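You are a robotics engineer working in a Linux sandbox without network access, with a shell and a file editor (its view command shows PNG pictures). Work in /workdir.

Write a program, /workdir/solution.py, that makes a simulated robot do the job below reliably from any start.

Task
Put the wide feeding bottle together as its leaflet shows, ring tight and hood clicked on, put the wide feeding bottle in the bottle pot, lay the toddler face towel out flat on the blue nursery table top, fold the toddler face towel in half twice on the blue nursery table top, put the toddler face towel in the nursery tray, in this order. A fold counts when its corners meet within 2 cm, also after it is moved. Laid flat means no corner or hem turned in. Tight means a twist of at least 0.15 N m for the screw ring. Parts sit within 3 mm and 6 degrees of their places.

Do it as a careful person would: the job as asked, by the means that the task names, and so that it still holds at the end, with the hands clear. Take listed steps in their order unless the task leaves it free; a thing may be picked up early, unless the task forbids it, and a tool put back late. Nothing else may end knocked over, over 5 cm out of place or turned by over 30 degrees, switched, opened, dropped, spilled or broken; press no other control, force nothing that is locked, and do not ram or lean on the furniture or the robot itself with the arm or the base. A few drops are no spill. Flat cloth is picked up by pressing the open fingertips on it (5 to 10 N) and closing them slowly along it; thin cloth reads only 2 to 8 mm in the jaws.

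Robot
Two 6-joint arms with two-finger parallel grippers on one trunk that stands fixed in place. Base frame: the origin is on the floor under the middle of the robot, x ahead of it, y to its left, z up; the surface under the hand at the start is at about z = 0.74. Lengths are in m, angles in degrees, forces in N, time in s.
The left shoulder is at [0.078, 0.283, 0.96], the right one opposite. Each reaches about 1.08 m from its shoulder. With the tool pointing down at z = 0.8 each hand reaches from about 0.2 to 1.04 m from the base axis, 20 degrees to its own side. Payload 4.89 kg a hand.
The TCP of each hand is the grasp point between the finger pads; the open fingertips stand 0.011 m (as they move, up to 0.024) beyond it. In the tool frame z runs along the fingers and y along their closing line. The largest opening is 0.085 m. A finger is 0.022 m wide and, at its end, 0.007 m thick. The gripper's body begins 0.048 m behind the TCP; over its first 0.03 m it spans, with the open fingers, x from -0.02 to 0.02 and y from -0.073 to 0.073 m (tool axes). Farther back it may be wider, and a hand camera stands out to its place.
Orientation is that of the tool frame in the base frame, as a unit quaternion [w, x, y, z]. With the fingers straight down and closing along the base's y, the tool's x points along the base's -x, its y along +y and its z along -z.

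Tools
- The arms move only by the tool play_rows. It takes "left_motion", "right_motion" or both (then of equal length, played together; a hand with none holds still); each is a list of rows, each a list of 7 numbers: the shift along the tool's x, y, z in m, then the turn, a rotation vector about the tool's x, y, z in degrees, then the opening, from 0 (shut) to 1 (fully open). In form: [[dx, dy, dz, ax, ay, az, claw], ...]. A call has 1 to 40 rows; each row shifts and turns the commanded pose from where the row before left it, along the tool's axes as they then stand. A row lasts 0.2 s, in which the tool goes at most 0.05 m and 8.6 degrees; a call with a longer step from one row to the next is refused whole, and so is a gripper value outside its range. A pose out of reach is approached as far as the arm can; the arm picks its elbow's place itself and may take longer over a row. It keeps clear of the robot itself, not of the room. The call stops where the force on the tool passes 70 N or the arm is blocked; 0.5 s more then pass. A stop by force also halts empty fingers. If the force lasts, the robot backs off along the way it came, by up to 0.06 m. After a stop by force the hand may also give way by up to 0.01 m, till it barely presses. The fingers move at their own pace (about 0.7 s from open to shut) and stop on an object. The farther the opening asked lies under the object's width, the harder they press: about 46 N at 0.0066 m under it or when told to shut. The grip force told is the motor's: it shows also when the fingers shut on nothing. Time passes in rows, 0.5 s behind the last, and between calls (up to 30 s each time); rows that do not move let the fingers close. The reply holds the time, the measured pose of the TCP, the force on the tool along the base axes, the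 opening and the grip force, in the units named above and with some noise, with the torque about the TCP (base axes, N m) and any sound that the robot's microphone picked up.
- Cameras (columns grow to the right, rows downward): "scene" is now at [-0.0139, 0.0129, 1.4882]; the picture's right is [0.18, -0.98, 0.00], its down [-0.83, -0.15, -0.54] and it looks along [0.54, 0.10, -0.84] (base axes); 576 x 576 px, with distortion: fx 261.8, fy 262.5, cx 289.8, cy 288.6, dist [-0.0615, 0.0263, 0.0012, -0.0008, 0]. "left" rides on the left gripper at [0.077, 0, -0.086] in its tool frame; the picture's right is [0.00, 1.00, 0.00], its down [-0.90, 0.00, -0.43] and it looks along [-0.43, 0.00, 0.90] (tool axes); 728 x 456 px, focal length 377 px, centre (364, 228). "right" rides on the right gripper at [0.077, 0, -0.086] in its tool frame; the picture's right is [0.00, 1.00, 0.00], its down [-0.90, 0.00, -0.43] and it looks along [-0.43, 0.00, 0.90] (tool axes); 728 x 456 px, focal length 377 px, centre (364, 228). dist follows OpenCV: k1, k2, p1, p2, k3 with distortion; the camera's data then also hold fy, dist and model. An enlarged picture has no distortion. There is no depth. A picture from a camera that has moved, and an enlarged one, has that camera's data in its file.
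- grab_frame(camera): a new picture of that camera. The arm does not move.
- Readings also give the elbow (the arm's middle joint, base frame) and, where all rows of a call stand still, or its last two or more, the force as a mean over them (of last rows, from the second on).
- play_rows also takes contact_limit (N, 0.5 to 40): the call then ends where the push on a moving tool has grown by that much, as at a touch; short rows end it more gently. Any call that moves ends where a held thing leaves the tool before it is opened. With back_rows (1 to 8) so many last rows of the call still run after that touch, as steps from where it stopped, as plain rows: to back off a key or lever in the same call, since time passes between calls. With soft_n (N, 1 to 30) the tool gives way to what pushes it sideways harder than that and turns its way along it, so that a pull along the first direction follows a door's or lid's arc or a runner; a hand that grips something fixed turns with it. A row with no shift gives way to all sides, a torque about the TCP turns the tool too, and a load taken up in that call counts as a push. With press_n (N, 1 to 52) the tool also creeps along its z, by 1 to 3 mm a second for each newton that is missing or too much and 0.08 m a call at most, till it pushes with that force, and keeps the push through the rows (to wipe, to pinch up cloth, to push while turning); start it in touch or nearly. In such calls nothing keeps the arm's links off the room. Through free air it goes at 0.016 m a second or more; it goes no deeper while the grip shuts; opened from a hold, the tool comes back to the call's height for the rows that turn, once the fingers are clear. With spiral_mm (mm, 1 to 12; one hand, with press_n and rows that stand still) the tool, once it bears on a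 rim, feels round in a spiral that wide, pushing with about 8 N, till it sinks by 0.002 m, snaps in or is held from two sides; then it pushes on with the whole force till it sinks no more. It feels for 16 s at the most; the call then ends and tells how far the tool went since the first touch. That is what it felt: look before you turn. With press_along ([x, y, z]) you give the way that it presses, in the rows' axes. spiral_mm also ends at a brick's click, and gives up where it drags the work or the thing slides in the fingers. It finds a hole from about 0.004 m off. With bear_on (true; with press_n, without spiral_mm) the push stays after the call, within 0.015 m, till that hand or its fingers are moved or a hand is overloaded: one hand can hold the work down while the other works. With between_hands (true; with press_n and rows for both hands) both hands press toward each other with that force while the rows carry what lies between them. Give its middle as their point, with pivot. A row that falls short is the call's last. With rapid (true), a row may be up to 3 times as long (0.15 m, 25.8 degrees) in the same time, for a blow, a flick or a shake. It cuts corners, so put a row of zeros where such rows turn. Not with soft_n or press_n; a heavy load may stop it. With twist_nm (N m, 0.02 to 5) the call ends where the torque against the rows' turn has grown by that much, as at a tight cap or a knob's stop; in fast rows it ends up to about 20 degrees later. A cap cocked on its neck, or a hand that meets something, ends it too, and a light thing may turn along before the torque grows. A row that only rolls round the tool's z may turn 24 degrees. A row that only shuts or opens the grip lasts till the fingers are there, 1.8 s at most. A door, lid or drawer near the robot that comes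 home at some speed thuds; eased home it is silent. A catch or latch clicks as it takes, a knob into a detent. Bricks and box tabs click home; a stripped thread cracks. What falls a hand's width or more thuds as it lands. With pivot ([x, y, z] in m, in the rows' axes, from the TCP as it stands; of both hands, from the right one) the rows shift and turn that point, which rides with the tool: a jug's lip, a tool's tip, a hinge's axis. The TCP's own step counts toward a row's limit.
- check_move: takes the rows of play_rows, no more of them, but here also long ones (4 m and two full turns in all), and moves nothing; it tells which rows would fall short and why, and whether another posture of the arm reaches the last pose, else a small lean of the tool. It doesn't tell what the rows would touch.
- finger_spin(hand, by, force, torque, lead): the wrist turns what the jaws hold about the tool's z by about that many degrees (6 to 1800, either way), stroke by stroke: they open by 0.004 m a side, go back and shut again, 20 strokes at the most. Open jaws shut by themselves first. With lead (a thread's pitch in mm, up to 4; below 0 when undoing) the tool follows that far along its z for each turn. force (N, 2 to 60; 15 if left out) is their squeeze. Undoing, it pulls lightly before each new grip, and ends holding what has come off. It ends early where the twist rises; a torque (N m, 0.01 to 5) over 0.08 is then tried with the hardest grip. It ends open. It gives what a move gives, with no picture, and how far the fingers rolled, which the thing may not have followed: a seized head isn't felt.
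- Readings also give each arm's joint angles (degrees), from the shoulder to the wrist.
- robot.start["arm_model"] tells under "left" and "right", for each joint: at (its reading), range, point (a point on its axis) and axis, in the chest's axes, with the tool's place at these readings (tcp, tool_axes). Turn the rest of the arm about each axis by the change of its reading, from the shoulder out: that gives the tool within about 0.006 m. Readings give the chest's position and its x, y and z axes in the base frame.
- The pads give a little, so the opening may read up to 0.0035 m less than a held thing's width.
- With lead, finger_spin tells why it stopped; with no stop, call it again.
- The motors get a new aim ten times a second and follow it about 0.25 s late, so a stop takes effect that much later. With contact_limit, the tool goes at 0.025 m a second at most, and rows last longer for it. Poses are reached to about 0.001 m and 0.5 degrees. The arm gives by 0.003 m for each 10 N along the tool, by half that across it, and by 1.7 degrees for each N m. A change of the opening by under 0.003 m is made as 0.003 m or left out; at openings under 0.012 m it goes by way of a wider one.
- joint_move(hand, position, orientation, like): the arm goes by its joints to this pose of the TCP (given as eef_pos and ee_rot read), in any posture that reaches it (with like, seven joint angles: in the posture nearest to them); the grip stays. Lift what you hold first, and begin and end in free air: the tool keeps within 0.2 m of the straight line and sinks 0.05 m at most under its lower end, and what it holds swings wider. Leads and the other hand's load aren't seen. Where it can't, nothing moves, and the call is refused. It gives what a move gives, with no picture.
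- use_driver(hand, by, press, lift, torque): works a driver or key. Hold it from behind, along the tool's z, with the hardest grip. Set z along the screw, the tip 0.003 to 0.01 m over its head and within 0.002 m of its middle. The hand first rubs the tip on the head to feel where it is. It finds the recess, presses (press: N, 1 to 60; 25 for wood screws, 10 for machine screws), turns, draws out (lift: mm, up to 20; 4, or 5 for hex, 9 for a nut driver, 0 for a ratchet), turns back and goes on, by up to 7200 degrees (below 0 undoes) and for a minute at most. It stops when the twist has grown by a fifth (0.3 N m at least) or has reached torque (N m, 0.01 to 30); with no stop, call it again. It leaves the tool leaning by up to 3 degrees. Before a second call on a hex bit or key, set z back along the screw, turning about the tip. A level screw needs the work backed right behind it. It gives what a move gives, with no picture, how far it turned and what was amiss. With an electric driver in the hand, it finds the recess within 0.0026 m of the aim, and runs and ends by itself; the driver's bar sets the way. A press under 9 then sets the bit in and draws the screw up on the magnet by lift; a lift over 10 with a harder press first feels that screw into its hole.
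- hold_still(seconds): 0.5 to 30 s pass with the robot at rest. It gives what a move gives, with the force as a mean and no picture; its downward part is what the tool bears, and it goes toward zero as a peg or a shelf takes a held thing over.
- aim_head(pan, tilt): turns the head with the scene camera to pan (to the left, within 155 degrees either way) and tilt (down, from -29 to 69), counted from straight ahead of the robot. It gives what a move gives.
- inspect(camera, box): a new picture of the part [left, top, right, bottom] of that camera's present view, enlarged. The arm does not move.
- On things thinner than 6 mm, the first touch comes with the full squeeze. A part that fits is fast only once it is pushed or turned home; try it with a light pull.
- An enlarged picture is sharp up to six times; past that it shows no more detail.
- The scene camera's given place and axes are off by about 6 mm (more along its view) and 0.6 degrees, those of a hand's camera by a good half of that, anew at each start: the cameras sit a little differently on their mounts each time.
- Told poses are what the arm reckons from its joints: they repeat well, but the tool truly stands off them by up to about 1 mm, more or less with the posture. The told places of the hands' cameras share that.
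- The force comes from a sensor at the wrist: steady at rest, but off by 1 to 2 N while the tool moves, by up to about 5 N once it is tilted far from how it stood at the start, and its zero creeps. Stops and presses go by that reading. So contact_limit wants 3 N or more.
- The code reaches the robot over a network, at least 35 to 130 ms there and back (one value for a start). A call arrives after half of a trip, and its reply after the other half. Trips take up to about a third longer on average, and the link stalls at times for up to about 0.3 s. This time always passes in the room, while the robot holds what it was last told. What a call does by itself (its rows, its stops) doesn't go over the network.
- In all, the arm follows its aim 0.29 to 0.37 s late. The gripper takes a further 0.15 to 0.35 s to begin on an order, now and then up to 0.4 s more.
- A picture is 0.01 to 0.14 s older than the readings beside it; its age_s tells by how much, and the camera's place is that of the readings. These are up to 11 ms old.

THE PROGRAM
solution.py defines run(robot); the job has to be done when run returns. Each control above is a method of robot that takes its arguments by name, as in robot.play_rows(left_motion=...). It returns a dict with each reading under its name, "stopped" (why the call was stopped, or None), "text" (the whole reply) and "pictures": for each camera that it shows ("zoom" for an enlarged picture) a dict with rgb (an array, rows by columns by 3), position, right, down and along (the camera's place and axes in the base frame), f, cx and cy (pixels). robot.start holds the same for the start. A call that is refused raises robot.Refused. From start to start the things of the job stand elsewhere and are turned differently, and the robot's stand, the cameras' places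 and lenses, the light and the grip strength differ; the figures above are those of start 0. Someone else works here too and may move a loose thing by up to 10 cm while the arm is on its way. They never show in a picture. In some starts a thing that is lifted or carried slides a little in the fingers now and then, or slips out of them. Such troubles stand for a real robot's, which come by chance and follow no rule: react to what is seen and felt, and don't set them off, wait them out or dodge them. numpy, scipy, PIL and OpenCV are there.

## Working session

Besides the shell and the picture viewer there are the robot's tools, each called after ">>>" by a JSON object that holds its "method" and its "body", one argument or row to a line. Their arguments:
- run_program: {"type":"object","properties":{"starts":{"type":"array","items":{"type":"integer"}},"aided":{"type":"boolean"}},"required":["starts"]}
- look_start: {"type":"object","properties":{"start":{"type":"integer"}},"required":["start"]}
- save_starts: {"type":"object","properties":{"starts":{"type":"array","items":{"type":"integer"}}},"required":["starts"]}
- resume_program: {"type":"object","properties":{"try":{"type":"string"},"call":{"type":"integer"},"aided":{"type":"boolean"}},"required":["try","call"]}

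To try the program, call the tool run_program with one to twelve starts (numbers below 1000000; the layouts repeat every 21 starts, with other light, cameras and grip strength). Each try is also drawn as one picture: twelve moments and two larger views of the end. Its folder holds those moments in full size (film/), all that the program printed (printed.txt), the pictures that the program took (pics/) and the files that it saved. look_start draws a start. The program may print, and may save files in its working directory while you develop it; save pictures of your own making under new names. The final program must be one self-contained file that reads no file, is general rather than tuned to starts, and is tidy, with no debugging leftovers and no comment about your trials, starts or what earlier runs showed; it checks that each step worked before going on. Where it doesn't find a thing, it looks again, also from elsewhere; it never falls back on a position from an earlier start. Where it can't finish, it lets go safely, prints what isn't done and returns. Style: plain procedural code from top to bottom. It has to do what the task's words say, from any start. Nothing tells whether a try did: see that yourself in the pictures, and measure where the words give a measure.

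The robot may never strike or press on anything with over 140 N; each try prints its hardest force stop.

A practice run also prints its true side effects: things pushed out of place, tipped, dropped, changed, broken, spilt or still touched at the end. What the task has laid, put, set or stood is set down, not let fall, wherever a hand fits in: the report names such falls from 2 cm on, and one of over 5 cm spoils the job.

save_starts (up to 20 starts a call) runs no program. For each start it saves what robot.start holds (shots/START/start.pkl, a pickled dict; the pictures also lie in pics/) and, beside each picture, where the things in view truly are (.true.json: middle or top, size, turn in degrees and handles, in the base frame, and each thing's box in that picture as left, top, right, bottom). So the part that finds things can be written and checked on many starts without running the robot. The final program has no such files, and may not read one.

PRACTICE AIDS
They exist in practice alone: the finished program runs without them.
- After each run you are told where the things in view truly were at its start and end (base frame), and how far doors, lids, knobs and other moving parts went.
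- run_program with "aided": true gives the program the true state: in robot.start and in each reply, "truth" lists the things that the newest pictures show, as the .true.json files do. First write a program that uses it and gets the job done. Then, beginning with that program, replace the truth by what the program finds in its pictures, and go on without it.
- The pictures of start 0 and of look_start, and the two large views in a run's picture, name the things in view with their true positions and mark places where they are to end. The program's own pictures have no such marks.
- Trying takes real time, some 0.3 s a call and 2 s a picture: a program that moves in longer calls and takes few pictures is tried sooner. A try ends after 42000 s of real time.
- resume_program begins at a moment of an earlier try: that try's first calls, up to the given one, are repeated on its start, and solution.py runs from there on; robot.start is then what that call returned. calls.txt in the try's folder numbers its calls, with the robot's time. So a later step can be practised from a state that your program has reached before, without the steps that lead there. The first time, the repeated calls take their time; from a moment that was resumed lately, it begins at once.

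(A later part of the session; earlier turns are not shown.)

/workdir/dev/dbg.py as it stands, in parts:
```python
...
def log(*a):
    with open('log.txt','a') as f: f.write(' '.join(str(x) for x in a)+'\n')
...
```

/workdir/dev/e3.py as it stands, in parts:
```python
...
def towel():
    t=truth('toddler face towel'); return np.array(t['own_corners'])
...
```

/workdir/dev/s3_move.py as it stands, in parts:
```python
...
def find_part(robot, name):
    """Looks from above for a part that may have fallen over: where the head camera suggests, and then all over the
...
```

```bash
cd /workdir && for s in 0 4 9 12; do echo "=== $s"; grep -E "VARIANT|TOPPLED|INVERTED|STOOD|GIVEUP|find_part |find_anywhere|turn_up:|PIC.*find_part.*\(|END" runs/040_start$s/log.txt | sed -e 's/PIC [0-9]*_\(.\)_[a-z_]*/\1/' -e 's/<[a-z_<]*//' -e 's/    find_anywhere [a-z]* (.\([a-z]\)[a-z]*.,)/@\1/' -e 's/{.contact_limit.: /c/' -e 's/ T([^)]*)//' -e 's/towel.*//' | tr '\n' '~' | sed 's/~@/ @/g' | tr '~' '\n' | cut -c1-170; done | head -230
```

```text
=== 0
VARIANT ['!vent', 'bottle', 'teat']
TOPPLED vent
#13 27s park:414 R(447.8,-519.4,1059.3) o85.2 F(0.6,0,0.3)  
#14 s vent(445,-70,750,0)
#17 r pot(360,-140,770,0) @s 0.93 (444,-70) 0 @l 0.76 (444,-70) 189.0 @i 0.93 (447,-70) 0
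    find_part vent standing (444,-70) top 0
#18 34s park:414 R(448.4,-519.4,1059.5) o85.2 F(0.6,0.1,0.1)   @s 0.94 (444,-70) 0 @l 0.75 (444,-70) 189.0 @i 0.93 (447,-70) 0
    find_part vent standing (444,-70) top 0
STOOD !vent
TOPPLED bottle
#31 58s park:414 R(448.8,-519.6,1059.4) o85.2 F(0.2,0.1,0.3)  
#32 s bottle(615,70,766,92) sleeve(669,95,756,0) @l 0.60 (616,73) 274.5 @s 0.21 (583,89) 0 @l 0.61 (615,69) 274.5
    find_part bottle lying (615,69) top 274.5
#37 90s turn_up:680 R(616.7,51.7,838) o82.4 F(-0.3,-0.1,0.9)  
#38 93s turn_up:681 R(617.3,51.7,773.8) o82.4 F(0.2,0.6,0.5) c5} row 14 (right hand): touch
#39 96s turn_up:682 R(617.3,51.6,774.2) o50.4 F(-0.1,0.2,0.7)  
#40 105s turn_up:686 R(620.1,40.9,960.8) o50.4 F(-1,-2.7,-0.3)  
#41 107s turn_up:686 R(620.1,41.2,850.1) o50.4 F(-1.2,-4,-0.2)  
#42 110s turn_up:688 R(620.1,40.8,811.9) o50.4 F(-1.3,-3.7,0.7) c4} row 12 (right hand): touch
#44 116s park:414 R(448.5,-520.2,1059) o82.0 F(0.5,1,0.9)  
#45 s bottle(620,48,792,0) sleeve(669,98,756,0) @s 0.73 (620,48) 0 @l 0.27 (611,48) 178.5
    find_part bottle standing (620,48) top 0
STOOD bottle
TOPPLED teat
#57 145s park:414 R(449,-521,1059.3) o84.8 F(0.7,0.8,-0.4)  
#58 s teat(460,-192,750,111) @s 0.41 (469,-189) 0 @l 0.65 (460,-192) 231.0
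    find_part teat lying (460,-192) top 231.0
#63 152s turn_up:680 R(458.6,-195.6,837) o58.0 F(-0.4,0.2,1.1)  
#64 155s turn_up:681 R(458.8,-195.3,795.4) o58.0 F(0.3,0.1,2.2) c5} row 11 (right hand): touch
#65 157s turn_up:682 R(460.5,-196.1,799.2) o0.0 F(0.2,-1.8,12.4)  
#67 162s park:414 R(448.3,-520.9,1059) o57.6 F(-0.1,0.6,-0.2)  
#68 s teat(441,-187,751,112) @s 0.51 (446,-173) 0 @l 0.81 (441,-186) 267.0
    find_part teat lying (441,-186) top 267.0
#73 170s turn_up:680 R(441.6,-189.6,836.7) o58.4 F(0,-0.7,1)  
#74 173s turn_up:681 R(441.8,-189.4,795.8) o58.4 F(-0.9,0,2.2) c5} row 11 (right hand): touch
#75 175s turn_up:682 R(443.6,-190.1,800) o0.0 F(0.9,0.2,10.8)  
#77 180s park:414 R(449,-521.1,1059.7) o58.4 F(0.3,0.7,0.3)  
#78 s teat(421,-194,751,111) @l 0.37 (424,-180) 300.0 @s 0.54 (417,-186) 0 @l 0.87 (419,-194) 312.0
    find_part teat lying (419,-194) top 312.0
#83 190s turn_up:680 R(421.6,-197,836.8) o58.4 F(0.4,-0.1,0.4)  
#84 192s turn_up:681 R(421.7,-196.8,795.8) o58.4 F(0.3,-0.5,0.4) c5} row 11 (right hand): touch
#85 194s turn_up:682 R(423.9,-197.2,800.3) o0.0 F(-0.1,1.1,11.4)  
#87 200s park:414 R(449.1,-521.7,1059.7) o58.0 F(0.6,0.2,0.3)  
#88 s teat(416,-196,750,111) @l 0.43 (421,-186) 300.0 @s 0.46 (415,-182) 0 @l 0.82 (415,-195) 288.0
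    find_part teat lying (415,-195) top 288.0
#93 209s turn_up:680 R(416.7,-198.6,836.9) o58.0 F(0.2,0.3,0.5)  
#94 213s turn_up:681 R(416.6,-198.7,767.6) o58.0 F(0.3,-0.3,0.3) c5} 
#95 214s turn_up:682 R(418.9,-199.2,772.3) o3.6 F(3.7,-2.2,0.8)  row 1 (right hand): the force on the tool passed its limit at 70 N (the readings are from after the stop)
#97 220s park:414 R(451.4,-518.7,1058.7) o57.6 F(0.3,1.1,1.5)  
#98 s teat(396,-179,750,111) @l 0.00 (673,588) 114.0 @s 0.00 (639,394) 0 @l 0.00 (639,394) 204.0
#102 225s park:414 L(449.2,519.4,1060.5) o85.2 F(-0.4,0.3,0.3)  
#104 r pot(350,-136,770,0) @s 0.00 (0,0) 0 @l 0.00 (0,0) 0 @s 0.00 (0,0) 0 @l 0.00 (0,0) 0
#107 232s park:414 R(450.7,-520.8,1058.2) o85.2 F(0.8,0.5,0.4)   @s 0.00 (645,412) 0 @l 0.00 (645,412) 69.0
#110 236s park:414 L(448.6,519.1,1060.2) o85.2 F(0.2,-0.2,0.5)   @s 0.00 (0,0) 0 @l 0.00 (0,0) 0 @s 0.36 (388,-169) 0 @l 0.55 (397,-179) 319.5 @s 0.36 (393,-188) 0 @l 0.4
GIVEUP the teat is not to be seen
END wall 951
=== 4
VARIANT ['!ring', 'hood', 'sleeve']
TOPPLED ring
#12 26s park:414 R(449.4,-519.9,1060.2) o85.3 F(0.2,0.5,-0.3)  
#13 s ring(654,-80,751,180) @s 0.83 (655,-80) 0 @l 0.77 (649,-79) 43.5 @i 0.88 (653,-80) 0
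    find_part ring inverted (653,-80) top 0
#17 33s park:414 R(450.8,-519.5,1061.2) o85.3 F(0.4,0.4,-0.7)   @s 0.82 (655,-80) 0 @l 0.77 (649,-79) 51.0 @i 0.88 (653,-79) 0
    find_part ring inverted (653,-79) top 0
#23 42s turn_up:680 R(646.8,-79.8,837.4) o78.4 F(1.8,0.8,-1)  
#24 46s turn_up:681 R(647.4,-79.6,767.9) o78.4 F(1,1.1,-1.3) c5} 
#25 48s turn_up:682 R(647.3,-79.6,767.9) o50.4 F(0.9,0.9,-1)  
#26 50s turn_up:686 R(647.2,-79.8,910) o21.2 F(1.5,0.9,-1.4)  row 7 (right hand): the held thing left the tool
#28 55s park:414 R(449.5,-519.9,1060.6) o78.0 F(0.4,0.9,-0.3)  
#29 s ring(626,-126,751,180) @s 0.80 (627,-126) 0 @l 0.76 (620,-126) 178.5 @i 0.90 (626,-126) 0
    find_part ring inverted (626,-126) top 0
#34 63s turn_up:680 R(622.4,-120.3,836.9) o78.0 F(1.7,0.4,0.6)  
#35 66s turn_up:681 R(622.6,-120.3,767.5) o78.0 F(0.8,1,0.9) c5} 
#36 68s turn_up:682 R(622.5,-120.4,767.5) o0.0 F(0.9,1,0.9)  
#38 73s park:414 R(449.1,-520,1060.7) o78.0 F(0,0.3,-0.5)  
#39 s ring(572,-84,751,180) @s 0.80 (574,-84) 0 @l 0.77 (569,-84) 1.5 @i 0.88 (571,-84) 0
    find_part ring inverted (571,-84) top 0
#44 81s turn_up:680 R(565.4,-80.6,837.5) o78.0 F(1.2,0.9,-0.2)  
#45 84s turn_up:681 R(565.4,-80.8,768.1) o78.0 F(1.5,0.9,0.1) c5} 
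#46 87s turn_up:682 R(565.3,-80.9,768.2) o50.0 F(1.5,0.8,0.3)  
#47 94s turn_up:686 R(644.5,-5.2,851) o50.0 F(-0.7,0.2,-4.3)  
#48 99s turn_up:688 R(645,-5.5,805.4) o50.0 F(-0.9,-0.5,-4.5) c4} row 19 (right hand): the arm was blocked (forearm on something outside)
#50 106s park:414 R(450.3,-520.5,1058.7) o78.8 F(0.2,0.4,-0.9)  
#51 s ring(643,54,751,180) @s 0.80 (644,55) 0 @l 0.76 (640,53) 348.0 @i 0.89 (642,54) 0
    find_part ring inverted (642,54) top 0
#56 114s turn_up:680 R(637.3,49.8,837.3) o78.4 F(0.8,0.3,-1.5)  
#57 117s turn_up:681 R(637.1,50,768) o78.4 F(0.9,0.4,-2) c5} 
#58 119s turn_up:682 R(637.2,50.1,768) o50.4 F(1.2,0.5,-2)  
#59 128s turn_up:686 R(645,-6,933.1) o50.4 F(-0.9,0,-4.4)  
#60 130s turn_up:686 R(644.9,-5.4,850.3) o50.4 F(-0.6,-0.2,-3.6)  
#61 135s turn_up:688 R(645.1,-6.2,801.4) o50.4 F(-1,-0.1,-4.5) c4} row 20 (right hand): the arm was blocked (forearm on something outside)
#63 141s park:414 R(449.8,-520.1,1059.3) o78.4 F(0.5,0.4,-0.6)  
#64 s ring(642,59,752,179) @s 0.81 (643,59) 0 @l 0.76 (639,59) 0.0 @i 0.91 (640,59) 0
    find_part ring inverted (640,59) top 0
#69 150s turn_up:680 R(636.6,63.2,844.7) o80.0 F(4.4,0.9,12.1)  
#70 151s turn_up:681 R(636.4,64.2,846.1) o80.4 F(1.3,1.2,5.3) c5} row 3 (right hand): touch
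#71 157s turn_up:682 R(635.9,62.8,845.6) o33.5 F(2.4,0,5.6)  
#72 158s turn_up:686 R(635.3,62.8,884.2) o33.5 F(1.7,1,-0.4)  row 3 (right hand): the held thing left the tool
#74 164s park:414 R(450.6,-519.5,1060.7) o78.0 F(0,0.9,0)  
#75 s bottle(625,97,792,0) ring(630,43,751,180) @s 0.81 (630,44) 0 @l 0.76 (622,42) 193.5 @i 0.92 (628,43) 0
    find_part ring inverted (628,43) top 0
#80 173s turn_up:680 R(622.5,45.9,837.9) o78.0 F(1.4,0.5,0.2)  
#81 174s turn_up:681 R(622.4,46.3,836.6) o78.0 F(1.3,0.7,-0.4) c5} row 3 (right hand): touch
#82 176s turn_up:682 R(622.4,46.2,836.8) o0.0 F(1.2,0.8,-0.3)  
#84 181s park:414 R(448.8,-520.1,1060.3) o78.0 F(0,0.3,0)  
#85 s bottle(612,105,792,0) @s 0.80 (632,43) 0 @l 0.76 (626,42) 313.5 @i 0.91 (629,43) 0
    find_part ring inverted (629,43) top 0
#90 189s turn_up:680 R(626.5,37.5,837.5) o78.0 F(0.1,0.3,-1.8)  
#91 193s turn_up:681 R(626.2,37.3,767.8) o78.0 F(0.8,0.6,-1.6) c5} 
#92 195s turn_up:682 R(626.2,37.2,767.9) o50.4 F(0.8,0.6,-1.6)  
#93 201s turn_up:686 R(647.4,-1.2,961.3) o22.4 F(0,0.9,-0.6)  row 28 (right hand): the held thing left the tool heard: thud
GIVEUP the ring could not be stood up
TOPPLED hood
#104 222s park:414 R(451.1,-519.9,1059.8) o85.3 F(0.1,0.7,-0.7)  
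#105 s hood(825,-20,765,128) @s 0.36 (831,-9) 0 @l 0.58 (825,-18) 253.5 @i 0.39 (820,-11) 0
    find_part hood lying (825,-18) top 253.5
#110 233s turn_up:680 R(824.1,-20.3,836.8) o78.4 F(0,0.8,-1.1)  
#111 236s turn_up:681 R(824.1,-20.3,789.9) o78.4 F(0.4,0.3,-1.2) c5} row 12 (right hand): touch
#112 238s turn_up:682 R(824,-20.2,790.8) o53.2 F(-0.6,0.4,1.3)  
#113 247s turn_up:686 R(710.5,-15.9,905.3) o53.2 F(-0.7,0.3,-3.8)  
#114 248s turn_up:686 R(710.6,-15.7,850.1) o53.2 F(-1,0.2,-3.8)  
#115 252s turn_up:688 R(710.7,-15.5,782.6) o53.2 F(-0.7,0.4,-2.4) c4} row 20 (right hand): touch
#117 258s park:414 R(450.7,-519.5,1059) o78.0 F(0.2,1,-0.8)  
#118 s hood(679,102,764,99) @s 0.35 (679,100) 0 @l 0.43 (666,106) 165.0 @i 0.37 (667,106) 0 @s 0.37 (677,100) 0 @l 0.47 (666,106) 193.5 @i 0.36 (666,107) 0 @l 0.51 (679,1
#136 313s park:414 R(450.6,-519.5,1058.5) o85.3 F(0.5,1.2,-0.8)   @s 0.55 (682,107) 0 @l 0.81 (679,104) 285.0 @i 0.56 (672,117) 0
#139 319s park:414 L(448,520.4,1059.7) o85.3 F(0.2,0.7,0.4)   @s 0.36 (678,99) 0 @l 0.46 (665,106) 156.0 @i 0.39 (667,101) 0 @s 0.20 (680,110) 0 @l 0.37 (663,104) 238.5 @
GIVEUP the hood is not to be seen
TOPPLED sleeve
#159 367s park:414 R(450.4,-520.3,1058.2) o85.3 F(0.1,0.7,0)  
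#160 s sleeve(580,-35,769,90) @s 0.37 (583,-33) 0 @l 0.86 (578,-34) 273.0
    find_part sleeve lying (578,-34) top 273.0
#165 374s turn_up:680 R(577.7,-37.1,836.6) o85.3 F(0.1,0.6,-1.2)  
#166 378s turn_up:681 R(578.4,-36.9,766.9) o85.3 F(-0.3,0.8,-1.2) c5} 
#167 380s turn_up:682 R(578.7,-37.4,768.4) o27.2 F(-0.3,-0.7,2.4)  
#168 389s turn_up:686 R(589.7,-26.8,960.7) o27.2 F(-0.6,0.5,-4)  
#169 391s turn_up:686 R(590.2,-26.2,849.9) o27.2 F(-1,0.5,-4)  
#170 396s turn_up:688 R(590.3,-25.1,764.2) o27.2 F(-0.8,1.6,-2.1) c4} row 24 (right hand): touch
#172 402s park:414 R(450.1,-519.3,1058.8) o85.3 F(0.7,0.6,-0.5)  
#173 s sleeve(591,-35,756,0) @s 0.96 (589,-34) 0 @l 0.53 (582,-34) 276.0
    find_part sleeve standing (589,-34) top 0
STOOD sleeve
END wall 1527
=== 9
VARIANT ['bottle', '!vent', 'ring']
TOPPLED bottle
#12 25s park:414 R(450.9,-519.7,1060.5) o85.2 F(0.7,1.3,0.6)  
#13 s bottle(681,71,766,92) @l 0.54 (683,70) 271.5 @s 0.21 (651,89) 0 @l 0.66 (681,69) 271.5
    find_part bottle lying (681,69) top 271.5
#18 58s turn_up:680 R(680.9,62.4,836.5) o82.4 F(0.9,0.6,0.6)  
#19 62s turn_up:681 R(680.8,62.5,766.5) o82.4 F(0.6,0.7,0.7) c5} 
#20 64s turn_up:682 R(680.7,62.5,766.6) o49.2 F(0.6,0.5,1)  
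#21 73s turn_up:686 R(684.8,47.4,960.6) o49.2 F(1.3,-0.1,1.8)  
#22 75s turn_up:686 R(685.2,46.7,850.2) o49.2 F(1.3,0.1,2.5)  
#23 79s turn_up:688 R(690.1,45.6,806.4) o49.2 F(1.7,-0.6,2.2) c4} row 17 (right hand): touch
#25 85s park:414 R(449.2,-520.2,1059.5) o82.0 F(0.3,0.1,0.3)  
#26 s bottle(692,44,792,0) @s 0.62 (694,43) 0 @l 0.35 (717,42) 181.5
    find_part bottle standing (694,43) top 0
STOOD bottle
TOPPLED vent
#38 113s park:414 R(448.2,-520.3,1060) o85.2 F(1.1,1,0.1)  
#39 s vent(692,-26,750,0) @s 0.97 (692,-28) 0 @l 0.78 (690,-28) 186.0 @i 0.90 (694,-28) 0
    find_part vent standing (692,-28) top 0
#43 120s park:414 R(448.7,-519.3,1060.3) o85.2 F(0.2,0.5,0.5)   @s 0.96 (692,-27) 0 @l 0.77 (691,-28) 175.5 @i 0.91 (695,-28) 0
    find_part vent standing (692,-27) top 0
STOOD !vent
TOPPLED ring
#56 146s park:414 R(449.2,-520.8,1061) o85.2 F(0.7,0.6,0.1)  
#57 s ring(359,-139,751,180) @s 0.80 (361,-140) 0 @l 0.81 (354,-138) 93.0 @i 0.88 (359,-140) 0
    find_part ring inverted (359,-140) top 0
#62 154s turn_up:680 R(354.8,-135.5,838.2) o78.0 F(0.2,0.3,0.6)  
#63 157s turn_up:681 R(355.5,-135.3,768.1) o78.0 F(0.2,0.1,1.1) c5} 
#64 159s turn_up:682 R(355.4,-135.3,768.3) o49.6 F(0.4,-0.1,1)  
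#65 166s turn_up:686 R(363.2,-74.2,850.8) o49.6 F(1.5,-1,3.3)  
#66 171s turn_up:688 R(364.6,-74.8,777.1) o49.6 F(1.5,-0.4,3) c4} row 20 (right hand): touch
#68 176s park:414 R(449,-521.3,1061.1) o78.4 F(1.2,1,0.1)   @s 0.81 (337,-3) 0 @l 0.81 (330,-6) 267.0 @i 0.90 (335,-4) 0
    find_part ring inverted (335,-4) top 0
#74 185s turn_up:680 R(329.7,-0.5,837.7) o78.4 F(0.5,-0.1,-0.1)  
#75 188s turn_up:681 R(330,-0.4,767.6) o78.4 F(1,0.5,0.2) c5} 
#76 191s turn_up:682 R(330,-0.4,767.7) o49.6 F(0.9,0.5,0.4)  
#77 198s turn_up:686 R(364.1,-74.2,850.3) o49.6 F(1.4,-0.9,3.4)  
#78 202s turn_up:688 R(365,-76.1,775.6) o49.6 F(2.1,-0.8,2.7) c4} row 20 (right hand): touch
#80 208s park:414 R(452.7,-520.4,1056.2) o78.4 F(0.6,1.4,-0.2)   @s 0.81 (359,-10) 0 @l 0.81 (352,-13) 268.5 @i 0.88 (357,-11) 0
    find_part ring inverted (357,-11) top 0
#86 216s turn_up:680 R(351.4,-10.5,837.2) o78.4 F(1.2,1.2,0.4)  
#87 219s turn_up:681 R(351.4,-11,767.4) o78.4 F(0.4,0.9,0.5) c5} 
#88 221s turn_up:682 R(351.4,-11,767.5) o48.8 F(0.4,1.1,0.3)  
#89 229s turn_up:686 R(365.2,-73.7,850.6) o48.8 F(1.6,-1.3,2.6)  
#90 234s turn_up:688 R(365.6,-74.4,777) o48.8 F(0.8,-1.1,2.8) c4} row 20 (right hand): touch
#92 240s park:414 R(450.7,-520.3,1060.1) o78.0 F(0.5,0.6,0.4)  
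#93 s ring(347,-8,751,180) @s 0.79 (349,-8) 0 @l 0.83 (342,-12) 271.5 @i 0.90 (347,-9) 0
    find_part ring inverted (347,-9) top 0
#98 248s turn_up:680 R(341.3,-9.7,837.1) o78.0 F(0.7,1.1,0.9)  
#99 251s turn_up:681 R(341.5,-9.4,767.1) o78.0 F(0.6,0.8,0.5) c5} 
#100 254s turn_up:682 R(341.4,-9.4,767.3) o50.4 F(0.5,1,0.3)  
#101 262s turn_up:686 R(365.3,-73.6,850.4) o50.4 F(1,-0.8,2.7)  
#102 266s turn_up:688 R(365.8,-75.4,775.1) o50.4 F(0.9,-1.2,4.8) c4} row 20 (right hand): touch
#104 273s park:414 R(451.6,-520.6,1060) o78.0 F(0.3,0.5,0.1)  
#105 s ring(354,-9,751,180) @s 0.79 (357,-10) 0 @l 0.77 (351,-9) 49.5 @i 0.88 (355,-10) 0
    find_part ring inverted (355,-10) top 0
#110 281s turn_up:680 R(348.5,-11.9,836.7) o78.0 F(1.3,1.5,-0.4)  
#111 284s turn_up:681 R(349.2,-11.9,767.3) o78.0 F(0.5,1.2,-0.1) c5} 
#112 287s turn_up:682 R(349.1,-12,767.5) o50.4 F(0.7,1.6,-0.2)  
#113 295s turn_up:686 R(364.2,-74.8,850.1) o50.4 F(1,-0.7,2.9)  
#114 299s turn_up:688 R(365.4,-75.9,775.5) o50.4 F(0.9,-0.8,3.4) c4} row 20 (right hand): touch
#116 305s park:414 R(451.4,-522.6,1060.4) o78.0 F(0.1,0.4,-0.1)   @s 0.79 (352,-10) 0 @l 0.81 (345,-13) 268.5 @i 0.88 (350,-11) 0
    find_part ring inverted (350,-11) top 0
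#122 313s turn_up:680 R(345.9,-6.1,838.1) o78.0 F(0.6,0.6,0.3)  
#123 317s turn_up:681 R(346.3,-5.9,768.1) o78.0 F(0.1,0.3,-0.5) c5} 
#124 319s turn_up:682 R(346.2,-5.9,768.2) o50.4 F(0,0.4,-0.3)  
#125 326s turn_up:686 R(364.5,-73.5,850.7) o50.4 F(1.4,-1,3.3)  
#126 331s turn_up:688 R(366,-73.8,774.9) o50.4 F(0.7,-0.3,3.8) c4} row 20 (right hand): touch
#128 337s park:414 R(450,-521,1058.7) o78.0 F(0.9,1,-0.7)   @s 0.75 (361,-2) 0 @l 0.76 (357,-2) 351.0 @i 0.87 (360,-2) 0
    find_part ring inverted (360,-2) top 0
#134 345s turn_up:680 R(354.1,-2.6,837.2) o78.0 F(1.1,0.8,0.1)  
#135 349s turn_up:681 R(354.4,-2.5,767.2) o78.0 F(0.9,0.8,-0.1) c5} 
#136 351s turn_up:682 R(354.4,-2.6,767.3) o50.4 F(0.7,0.6,0)  
#137 359s turn_up:686 R(364.6,-73.8,850.2) o50.4 F(1.5,-1,2.8)  
#138 364s turn_up:688 R(365.7,-74.8,774.3) o50.4 F(1.4,-1.4,2.3) c4} row 20 (right hand): touch
GIVEUP the ring could not be stood up
END wall 1334
=== 12
VARIANT ['teat', 'hood', '!ring']
TOPPLED teat
#12 23s park:414 R(449.1,-519.5,1059.2) o85.1 F(0.7,0.2,-0.5)  
#13 s teat(530,-73,751,112) @s 0.41 (538,-71) 0 @l 0.63 (530,-71) 223.5
    find_part teat lying (530,-71) top 223.5
#18 30s turn_up:680 R(528,-72.5,837.6) o58.3 F(-0.3,0,0.1)  
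#19 33s turn_up:681 R(527.9,-72.7,767.6) o58.3 F(0.2,-0.5,0.1) c5} 
#20 35s turn_up:682 R(527.7,-72.7,768) o17.3 F(0.3,-0.7,0.6)  
```

```bash
cd /workdir && cat > dev/su.sh <<'EOF'
#!/bin/bash
# brief stand-up log
for d in "$@"; do echo "=== $d"; grep -E "VARIANT|TOPPLED|INVERTED|STOOD|GIVEUP|DROP|DONE|find_part [a-z]|turn_up:|PIC.*find_part.*\(|END" $d/log.txt | grep -v "park:\|travel:\|let_go:" | sed -e 's/PIC [0-9]*_\(.\)_[a-z_]*/\1/' -e 's/<[a-z_<]*//' -e 's/{.contact_limit.: /c/' -e 's/ T([^)]*)//' -e 's/ F([^)]*)//' -e 's/towel.*//' -e 's/ turn_up:[0-9]*//' -e 's/(right hand)://' -e 's/    find_part/=>/' -e 's/\.[0-9]\([,)]\)/\1/g' | awk '/^#[0-9]+ [0-9]+s/{n++; if($0~/c[45]/||$0~/row/||p){printf " | %s",substr($0,index($0,$3))}; p=($0~/c5/); next}{printf "\n%s",$0}'; echo; done | cut -c1-260
EOF
chmod +x dev/su.sh; dev/su.sh runs/040_start12 runs/040_start2 runs/040_start6 runs/040_start14 runs/040_start17
```

```text
=== runs/040_start12

VARIANT ['teat', 'hood', '!ring']
TOPPLED teat
#13 s teat(530,-73,751,112)
=> teat lying (530,-71) top 223.5 | R(527,-72,767) o58.3 c5}  | R(527,-72,768) o17.3   | R(495,-42,771) o17.3 c4} row 22  touch
#25 s teat(496,-41,760,0)
=> teat standing (494,-39) top 0
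STOOD teat
TOPPLED hood
#38 s hood(406,-39,766,180)
=> hood inverted (405,-38) top 0 | R(398,-36,768) o78.5 c5}  | R(398,-36,768) o0.0  
#48 s hood(460,20,764,99)
=> hood lying (459,20) top 51.0 | R(460,22,768) o78.5 c5}  | R(460,22,768) o50.8   | R(395,17,776) o50.4 c4} row 21  touch
#60 s hood(401,-10,766,0)
=> hood standing (402,-10) top 0
STOOD hood
TOPPLED ring
#75 s ring(603,-98,751,180)
=> ring inverted (602,-96) top 0
=> ring inverted (603,-97) top 0 | R(596,-98,768) o77.9 c5}  | R(596,-98,768) o50.0   | R(595,-24,773) o50.0 c4} 
=> ring inverted (585,51) top 0 | R(578,50,767) o77.9 c5}  | R(578,50,767) o49.7   | R(594,-24,772) o49.1 c4} 
=> ring inverted (591,41) top 0 | R(584,40,768) o78.5 c5}  | R(584,40,768) o50.0   | R(595,-23,772) o50.0 c4} 
#116 s vent(539,54,750,0) ring(591,45,751,180)
=> ring inverted (591,47) top 0 | R(585,47,767) o78.5 c5}  | R(585,47,767) o50.0   | R(606,-27,769) o50.0 c4} 
#128 s ring(606,40,751,180)
=> ring inverted (605,41) top 0 | R(598,40,767) o78.8 c5}  | R(598,40,767) o49.1   | R(605,-29,769) o49.1 c4} 
=> ring inverted (594,42) top 0 | R(588,41,767) o77.9 c5}  | R(588,41,767) o50.4   | R(607,-28,769) o50.4 c4} 
=> ring inverted (595,35) top 0 | R(589,33,767) o77.9 c5}  | R(589,33,767) o50.4   | R(606,-29,769) o50.4 c4} 
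GIVEUP the ring could not be stood up
END wall 1524
=== runs/040_start2

VARIANT full
DROP tighten_ring
#116 s bottle(487,186,769,93) sleeve(491,174,769,91) vent(472,235,765,94) teat(464,263,762,97) ring(471,241,765,93)
=> bottle lying (480,210) top 106.5 | R(483,195,768) o78.4 c5}  | R(483,195,768) o57.5   | R(491,43,810) o57.5 c4} row 17  the arm was blocked (forearm on something outside)
#128 s bottle(579,-87,766,92) sleeve(492,42,756,0) teat(620,-157,763,92) ring(608,-135,764,92) hood(676,-120,766,0)
=> bottle lying (591,-110) top 301.5 | R(584,-97,767) o78.4 c5}  | R(583,-97,767) o48.8   | R(550,-54,805) o48.8 c4} row 13  touch
#143 s bottle(550,-55,792,0) teat(550,-55,870,0) ring(550,-55,849,0)
=> bottle standing (550,-55) top 0
DROP put_in_pot
#185 s bottle(504,-55,792,0) teat(504,-55,870,0) ring(504,-55,845,0) hood(504,-55,871,0)
=> bottle standing (504,-55) top 0
BOTTLE DONE
END wall 2166
=== runs/040_start6

VARIANT full
DROP tighten_ring
#100 s bottle(584,-19,792,0) sleeve(584,-19,767,0) vent(584,-19,844,0) teat(584,-19,870,0) ring(584,-19,849,0)
=> bottle standing (584,-18) top 0
DROP put_in_pot
#142 s bottle(533,-103,792,0) sleeve(533,-102,767,0) vent(533,-103,843,0) teat(533,-102,870,0) ring(533,-103,845,0) hood(533,-103,871,0)
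=> bottle standing (531,-103) top 0
BOTTLE DONE
END wall 1627
=== runs/040_start14

VARIANT full
DROP tighten_ring
#110 s bottle(540,-55,792,0) sleeve(540,-55,767,0) vent(541,-55,843,0) teat(541,-55,870,0) ring(540,-55,849,0)
=> bottle standing (540,-54) top 0
DROP put_in_pot
#166 s bottle(511,-121,768,92) sleeve(519,-98,769,91) teat(483,-193,764,92) ring(491,-170,766,92) hood(482,-195,765,92)
=> bottle lying (502,-143) top 249.0 | R(515,-107,767) o77.9 c5}  | R(515,-107,767) o57.8   | R(463,-110,822) o57.8 c4} row 9  touch
#179 s bottle(450,-233,767,91) sleeve(463,-112,756,0) ring(453,-285,765,91) hood(455,-312,765,91)
=> bottle lying (452,-257) top 273.0 | R(450,-239,766) o78.3 c5}  | R(450,-239,766) o49.8   | R(462,-220,799) o49.8 c4} row 15  touch
#194 s bottle(463,-222,792,0) ring(463,-222,845,0) hood(463,-222,872,0)
=> bottle standing (463,-221) top 0
#210 s bottle(467,-221,792,0) ring(467,-221,845,0) hood(467,-221,872,0)
GIVEUP the bottle is not to be seen
END wall 2715
=== runs/040_start17

VARIANT full
#13 s bottle(675,-163,792,0)
=> bottle standing (675,-163) top 0
#105 s ring(692,-14,751,0)
=> ring standing (690,-13) top 0
DROP tighten_ring
#147 s bottle(488,64,792,0) sleeve(488,64,767,0) vent(488,63,843,0) teat(488,63,870,0) ring(488,64,849,0)
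=> bottle standing (488,64) top 0
DROP put_in_pot
#188 s bottle(441,-57,792,0) sleeve(442,-57,767,0) vent(442,-57,843,0) teat(441,-57,870,0) ring(441,-57,845,0) hood(441,-57,871,0)
=> bottle standing (439,-57) top 0
BOTTLE DONE
END wall 2259
```

```bash
cd /workdir && sed -n '/^#194/,$p' runs/040_start14/log.txt | cut -c1-170 | head -60; ls runs/040_start14 | tail -32 | head -20
```

```text
#194 PIC 194_s_find_part_stand_up bottle(463,-222,792,0) ring(463,-222,845,0) hood(463,-222,872,0)
#195 PIC 195_s_survey_find_part
    survey leaflet(852,90) tray(660,-246) basket(628,468) pot(488,28) bottle(461,-225)
#196 416s travel:423<find_part<stand_up R(421.3,-224.2,949.4) o85.1 F(-0.1,-0.1,0)  
#197 PIC 197_r_find_part_stand_up
    find_anywhere bottle ('standing',) 0.47 (462,-221) 0
    find_anywhere bottle ('lying',) 0.41 (465,-164) 93.0
#198 424s travel:423<find_part<stand_up R(423.1,-220.7,949.6) o85.1 F(0.4,0.2,-0.1)  
#199 PIC 199_r_find_part_stand_up
    find_anywhere bottle ('standing',) 0.48 (463,-221) 0
    find_anywhere bottle ('lying',) 0.37 (399,-108) 166.5
    find_part bottle standing (463,-221) top 0
#200 433s travel:423<close_on<fetch R(463.5,-220.9,975.7) o70.3 F(-0.6,-0.1,0)  
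#201 PIC 201_r_glance_close_on
    glance bottle True pot(488,28) bottle(463,-222)
#202 434s close_on:722<fetch<put_in_pot R(463.2,-221.3,923.9) o70.3 F(-0.1,0.1,-0.1)  
#203 437s close_on:723<fetch<put_in_pot R(463.1,-221.3,880.6) o70.3 F(0.5,-0.1,0.2) T(1,6,1) {'contact_limit': 6} 
#204 PIC 204_r_close_on_fetch
    find_near bottle 0.38 d(0,0.5)
#205 439s close_on:730<fetch<put_in_pot R(463.2,-221.3,880.8) o50.9 F(0.4,-0.3,0.3)  
#206 443s close_on:732<fetch<put_in_pot R(462.7,-221.2,880.9) o50.9 F(-0.4,0.4,0)  
#207 444s carry:648<put_in_pot<experiment R(471.6,-192.6,975.6) o30.4 F(0.5,0.4,0.5)  row 7 (right hand): the held thing left the tool
#208 446s lose:632<carry<put_in_pot R(471.8,-192.4,975.7) o60.4 F(0.3,0.4,0.3)  
#209 448s park:414<survey<find_part R(449.8,-519.3,1059.9) o60.4 F(0.8,0.1,0)  
#210 PIC 210_s_find_part_stand_up bottle(467,-221,792,0) ring(467,-221,845,0) hood(467,-221,872,0)
#211 PIC 211_s_survey_find_part
    survey leaflet(852,90) tray(660,-246) basket(628,468) pot(488,28) bottle(466,-223)
#212 450s travel:423<find_part<stand_up R(426.1,-222.5,949.6) o85.1 F(0.2,0,-0.1)  
#213 PIC 213_r_find_part_stand_up
    find_anywhere bottle ('standing',) 0.44 (467,-221) 0
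    find_anywhere bottle ('lying',) 0.34 (401,-140) 199.5
#214 458s travel:423<find_part<stand_up R(427.8,-220.2,949.7) o85.1 F(0.2,-0.4,-0.7)  
#215 PIC 215_r_find_part_stand_up
    find_anywhere bottle ('standing',) 0.45 (467,-220) 0
    find_anywhere bottle ('lying',) 0.33 (404,-143) 201.0
    find_anywhere bottle ('lying',) 0.47 (455,-172) 271.5
#216 490s travel:423<find_part<stand_up R(415.2,-171.8,950) o85.1 F(0.9,0.6,-0.4)  
#217 PIC 217_r_find_part_stand_up
    find_anywhere bottle ('standing',) 0.47 (467,-220) 0
    find_anywhere bottle ('lying',) 0.31 (516,-248) 334.5
#218 498s travel:423<find_part<stand_up R(427.3,-219.9,949.9) o85.1 F(0.2,0.6,0.4)  
#219 PIC 219_r_find_part_stand_up
    find_anywhere bottle ('standing',) 0.44 (467,-221) 0
    find_anywhere bottle ('lying',) 0.34 (402,-142) 201.0
#220 506s travel:423<find_part<stand_up R(692.2,0,949.8) o85.1 F(0.3,0.4,-0.3)  
#221 PIC 221_r_find_part_stand_up
    find_anywhere bottle ('standing',) 0.12 (681,-102) 0
    find_anywhere bottle ('lying',) 0.29 (821,219) 271.5
#222 511s travel:423<find_part<stand_up R(472.8,-0.1,950.2) o85.1 F(0.9,0,-0.3)  
#223 PIC 223_r_find_part_stand_up
    find_anywhere bottle ('standing',) 0.43 (467,-221) 0
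    find_anywhere bottle ('lying',) 0.45 (458,-160) 90.0
#224 517s travel:423<find_part<stand_up R(427.6,-220.2,949.6) o85.1 F(0.7,0,0.3)  
#225 PIC 225_r_find_part_stand_up
    find_anywhere bottle ('standing',) 0.45 (468,-221) 0
    find_anywhere bottle ('lying',) 0.34 (395,-138) 199.5
#226 526s park:414<travel<find_part R(450.6,-519,1060.5) o85.1 F(0.4,0.9,-0.4)  
#227 528s travel:423<find_part<stand_up L(640.1,249.4,949.8) o85.1 F(0.4,0.3,-0.3)  
#228 PIC 228_l_find_part_stand_up
    find_anywhere bottle ('standing',) 0.12 (813,194) 0
213_r_find_part_stand_up.pkl
215_r_find_part_stand_up.jpg
215_r_find_part_stand_up.pkl
217_r_find_part_stand_up.jpg
217_r_find_part_stand_up.pkl
219_r_find_part_stand_up.jpg
219_r_find_part_stand_up.pkl
221_r_find_part_stand_up.jpg
221_r_find_part_stand_up.pkl
223_r_find_part_stand_up.jpg
223_r_find_part_stand_up.pkl
225_r_find_part_stand_up.jpg
225_r_find_part_stand_up.pkl
228_l_find_part_stand_up.jpg
228_l_find_part_stand_up.pkl
230_l_find_part_stand_up.jpg
230_l_find_part_stand_up.pkl
233_r_find_part_stand_up.jpg
233_r_find_part_stand_up.pkl
235_r_find_part_stand_up.jpg
```

```bash
cd /workdir && sed -n '1,/^#16 /p' runs/040_start17/log.txt | cut -c1-200 | head -30;  sed -n '/^#88 /,/^#108 /p' runs/040_start17/log.txt | cut -c1-200
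```

```text
#1 2s park:414<survey<begin L(449.6,520.3,1060.1) o85.1 F(-0.2,-0.5,-0.7) R(449.5,-519.3,1059.7) o85.1 F(-0.3,0.4,0.2)  
#2 PIC 002_s_begin_experiment bottle(683,-181,792,0) sleeve(563,-124,756,0) vent(501,9,750,0) teat(564,17,760,0) ring(701,-39,751,0) hood(482,-107,766,0) towel (662,306,776) (671,233,750) (656,257,759
#3 PIC 003_s_survey_begin
    survey leaflet(778,-132) tray(608,-362) basket(628,308) bottle(682,-171) sleeve(558,-114) vent(496,19) teat(559,27) ring(696,-29) hood(479,-99) pot(397,-266)
VARIANT full
#4 5s travel:423<close_on<stand_bottle_clear R(682.1,-170.3,945) o74.5 F(0,0.5,-0.3)  
#5 PIC 005_r_glance_close_on
    glance bottle True bottle(683,-180) sleeve(560,-123) vent(498,10) teat(561,18) ring(699,-38) hood(481,-108) pot(399,-275)
#6 7s close_on:722<stand_bottle_clear<experiment R(682.9,-179.4,870.2) o73.9 F(0.6,0.4,0.4)  
#7 8s close_on:723<stand_bottle_clear<experiment R(682.8,-179.5,850.5) o74.5 F(0.5,0.2,0.6) T(-4,8,2) {'contact_limit': 6} 
#8 PIC 008_r_close_on_stand_bottle_clear
    find_near bottle 0.64 d(0,-0.5)
#9 11s close_on:735<stand_bottle_clear<experiment R(682.7,-179.5,850.4) o35.9 F(0.6,0.2,0.7)  
#10 14s carry:648<set_down<stand_bottle_clear R(616.6,-87.4,937.6) o0.0 F(-0.3,-0.2,-0.4)  row 9 (right hand): the held thing left the tool
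#11 15s lose:632<carry<set_down R(616.4,-87.1,937.7) o59.7 F(0.1,-0.7,-0.2)  
#12 17s park:414<survey<find_part R(449.4,-518.9,1060.1) o59.7 F(0,-0.1,-0.2)  
#13 PIC 013_s_find_part_stand_up bottle(675,-163,792,0)
#14 PIC 014_s_survey_find_part
    survey leaflet(780,-141) tray(610,-371) basket(630,299) sleeve(560,-123) vent(498,10) teat(561,18) ring(698,-38) hood(481,-108) pot(399,-275) bottle(675,-163)
#15 20s travel:423<find_part<stand_up R(634.9,-163.3,949.5) o85.1 F(-0.4,0,0)  
#16 PIC 016_r_find_part_stand_up
#88 149s close_on:722<fetch<centre_bottle R(439.9,155.9,915.3) o73.9 F(-0.3,0.6,0.1)  
#89 153s close_on:723<fetch<centre_bottle R(440.2,156.2,854.2) o73.9 F(0.2,0,0.6) T(0,5,0) {'contact_limit': 6} 
#90 PIC 090_r_close_on_fetch
    find_near bottle 0.50 d(0,-0.5)
#91 155s close_on:730<fetch<centre_bottle R(440.3,156.2,854.2) o35.9 F(0.2,-0.1,0.6)  
#92 159s close_on:732<fetch<centre_bottle R(440.1,156.3,854.3) o35.9 F(-0.6,-0.1,1)  
#93 161s release:637<centre_bottle<experiment R(440.1,155.4,925) o74.9 F(-0.2,-0.1,-0.4)  
#94 164s travel:423<close_on<fetch R(699.3,-38.4,924.9) o70.9 F(-0.4,-0.1,0.4)  
#95 PIC 095_r_glance_close_on
    glance ring True ring(700,-39) hood(483,-107) pot(399,-275) bottle(440,156)
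#96 165s close_on:722<fetch<bring_over_bottle R(699.7,-39.1,825.6) o70.9 F(-0.3,-0.2,0.6)  
#97 169s close_on:723<fetch<bring_over_bottle R(700.1,-38.6,762.9) o70.9 F(0.3,0,0.5) T(-1,6,0) {'contact_limit': 6} 
#98 PIC 098_r_close_on_fetch
    find_near ring 0.95 d(-0.5,-0.5)
#99 170s line_up:400<close_on<fetch R(700.2,-38.5,761.7) o70.9 F(0.2,-0.5,0.3)  
#100 172s close_on:730<fetch<bring_over_bottle R(700.2,-38.5,761.7) o50.3 F(0.2,-0.4,0.4)  
#101 176s close_on:732<fetch<bring_over_bottle R(700.3,-38.4,761.9) o50.3 F(0.1,0.1,0.3)  
#102 179s carry:648<bring_over_bottle<start_ring R(626.4,16.6,947.9) o2.5 F(0.1,0.4,-0.4)  row 10 (right hand): the held thing left the tool heard: thud
#103 180s lose:632<carry<bring_over_bottle R(626.5,16.5,947.9) o59.7 F(0.3,0.2,-0.7)  
#104 182s park:414<survey<find_part R(449.7,-519.7,1058.8) o59.7 F(0,-0.2,-0.7)  
#105 PIC 105_s_find_part_stand_up ring(692,-14,751,0)
#106 PIC 106_s_survey_find_part
    survey leaflet(780,-141) tray(610,-371) basket(630,299) hood(481,-108) pot(399,-275) bottle(439,157) ring(689,-13)
#107 186s travel:423<find_part<stand_up R(649.5,-12.2,949.7) o85.1 F(0,0.2,0.5)  
#108 PIC 108_r_find_part_stand_up
```

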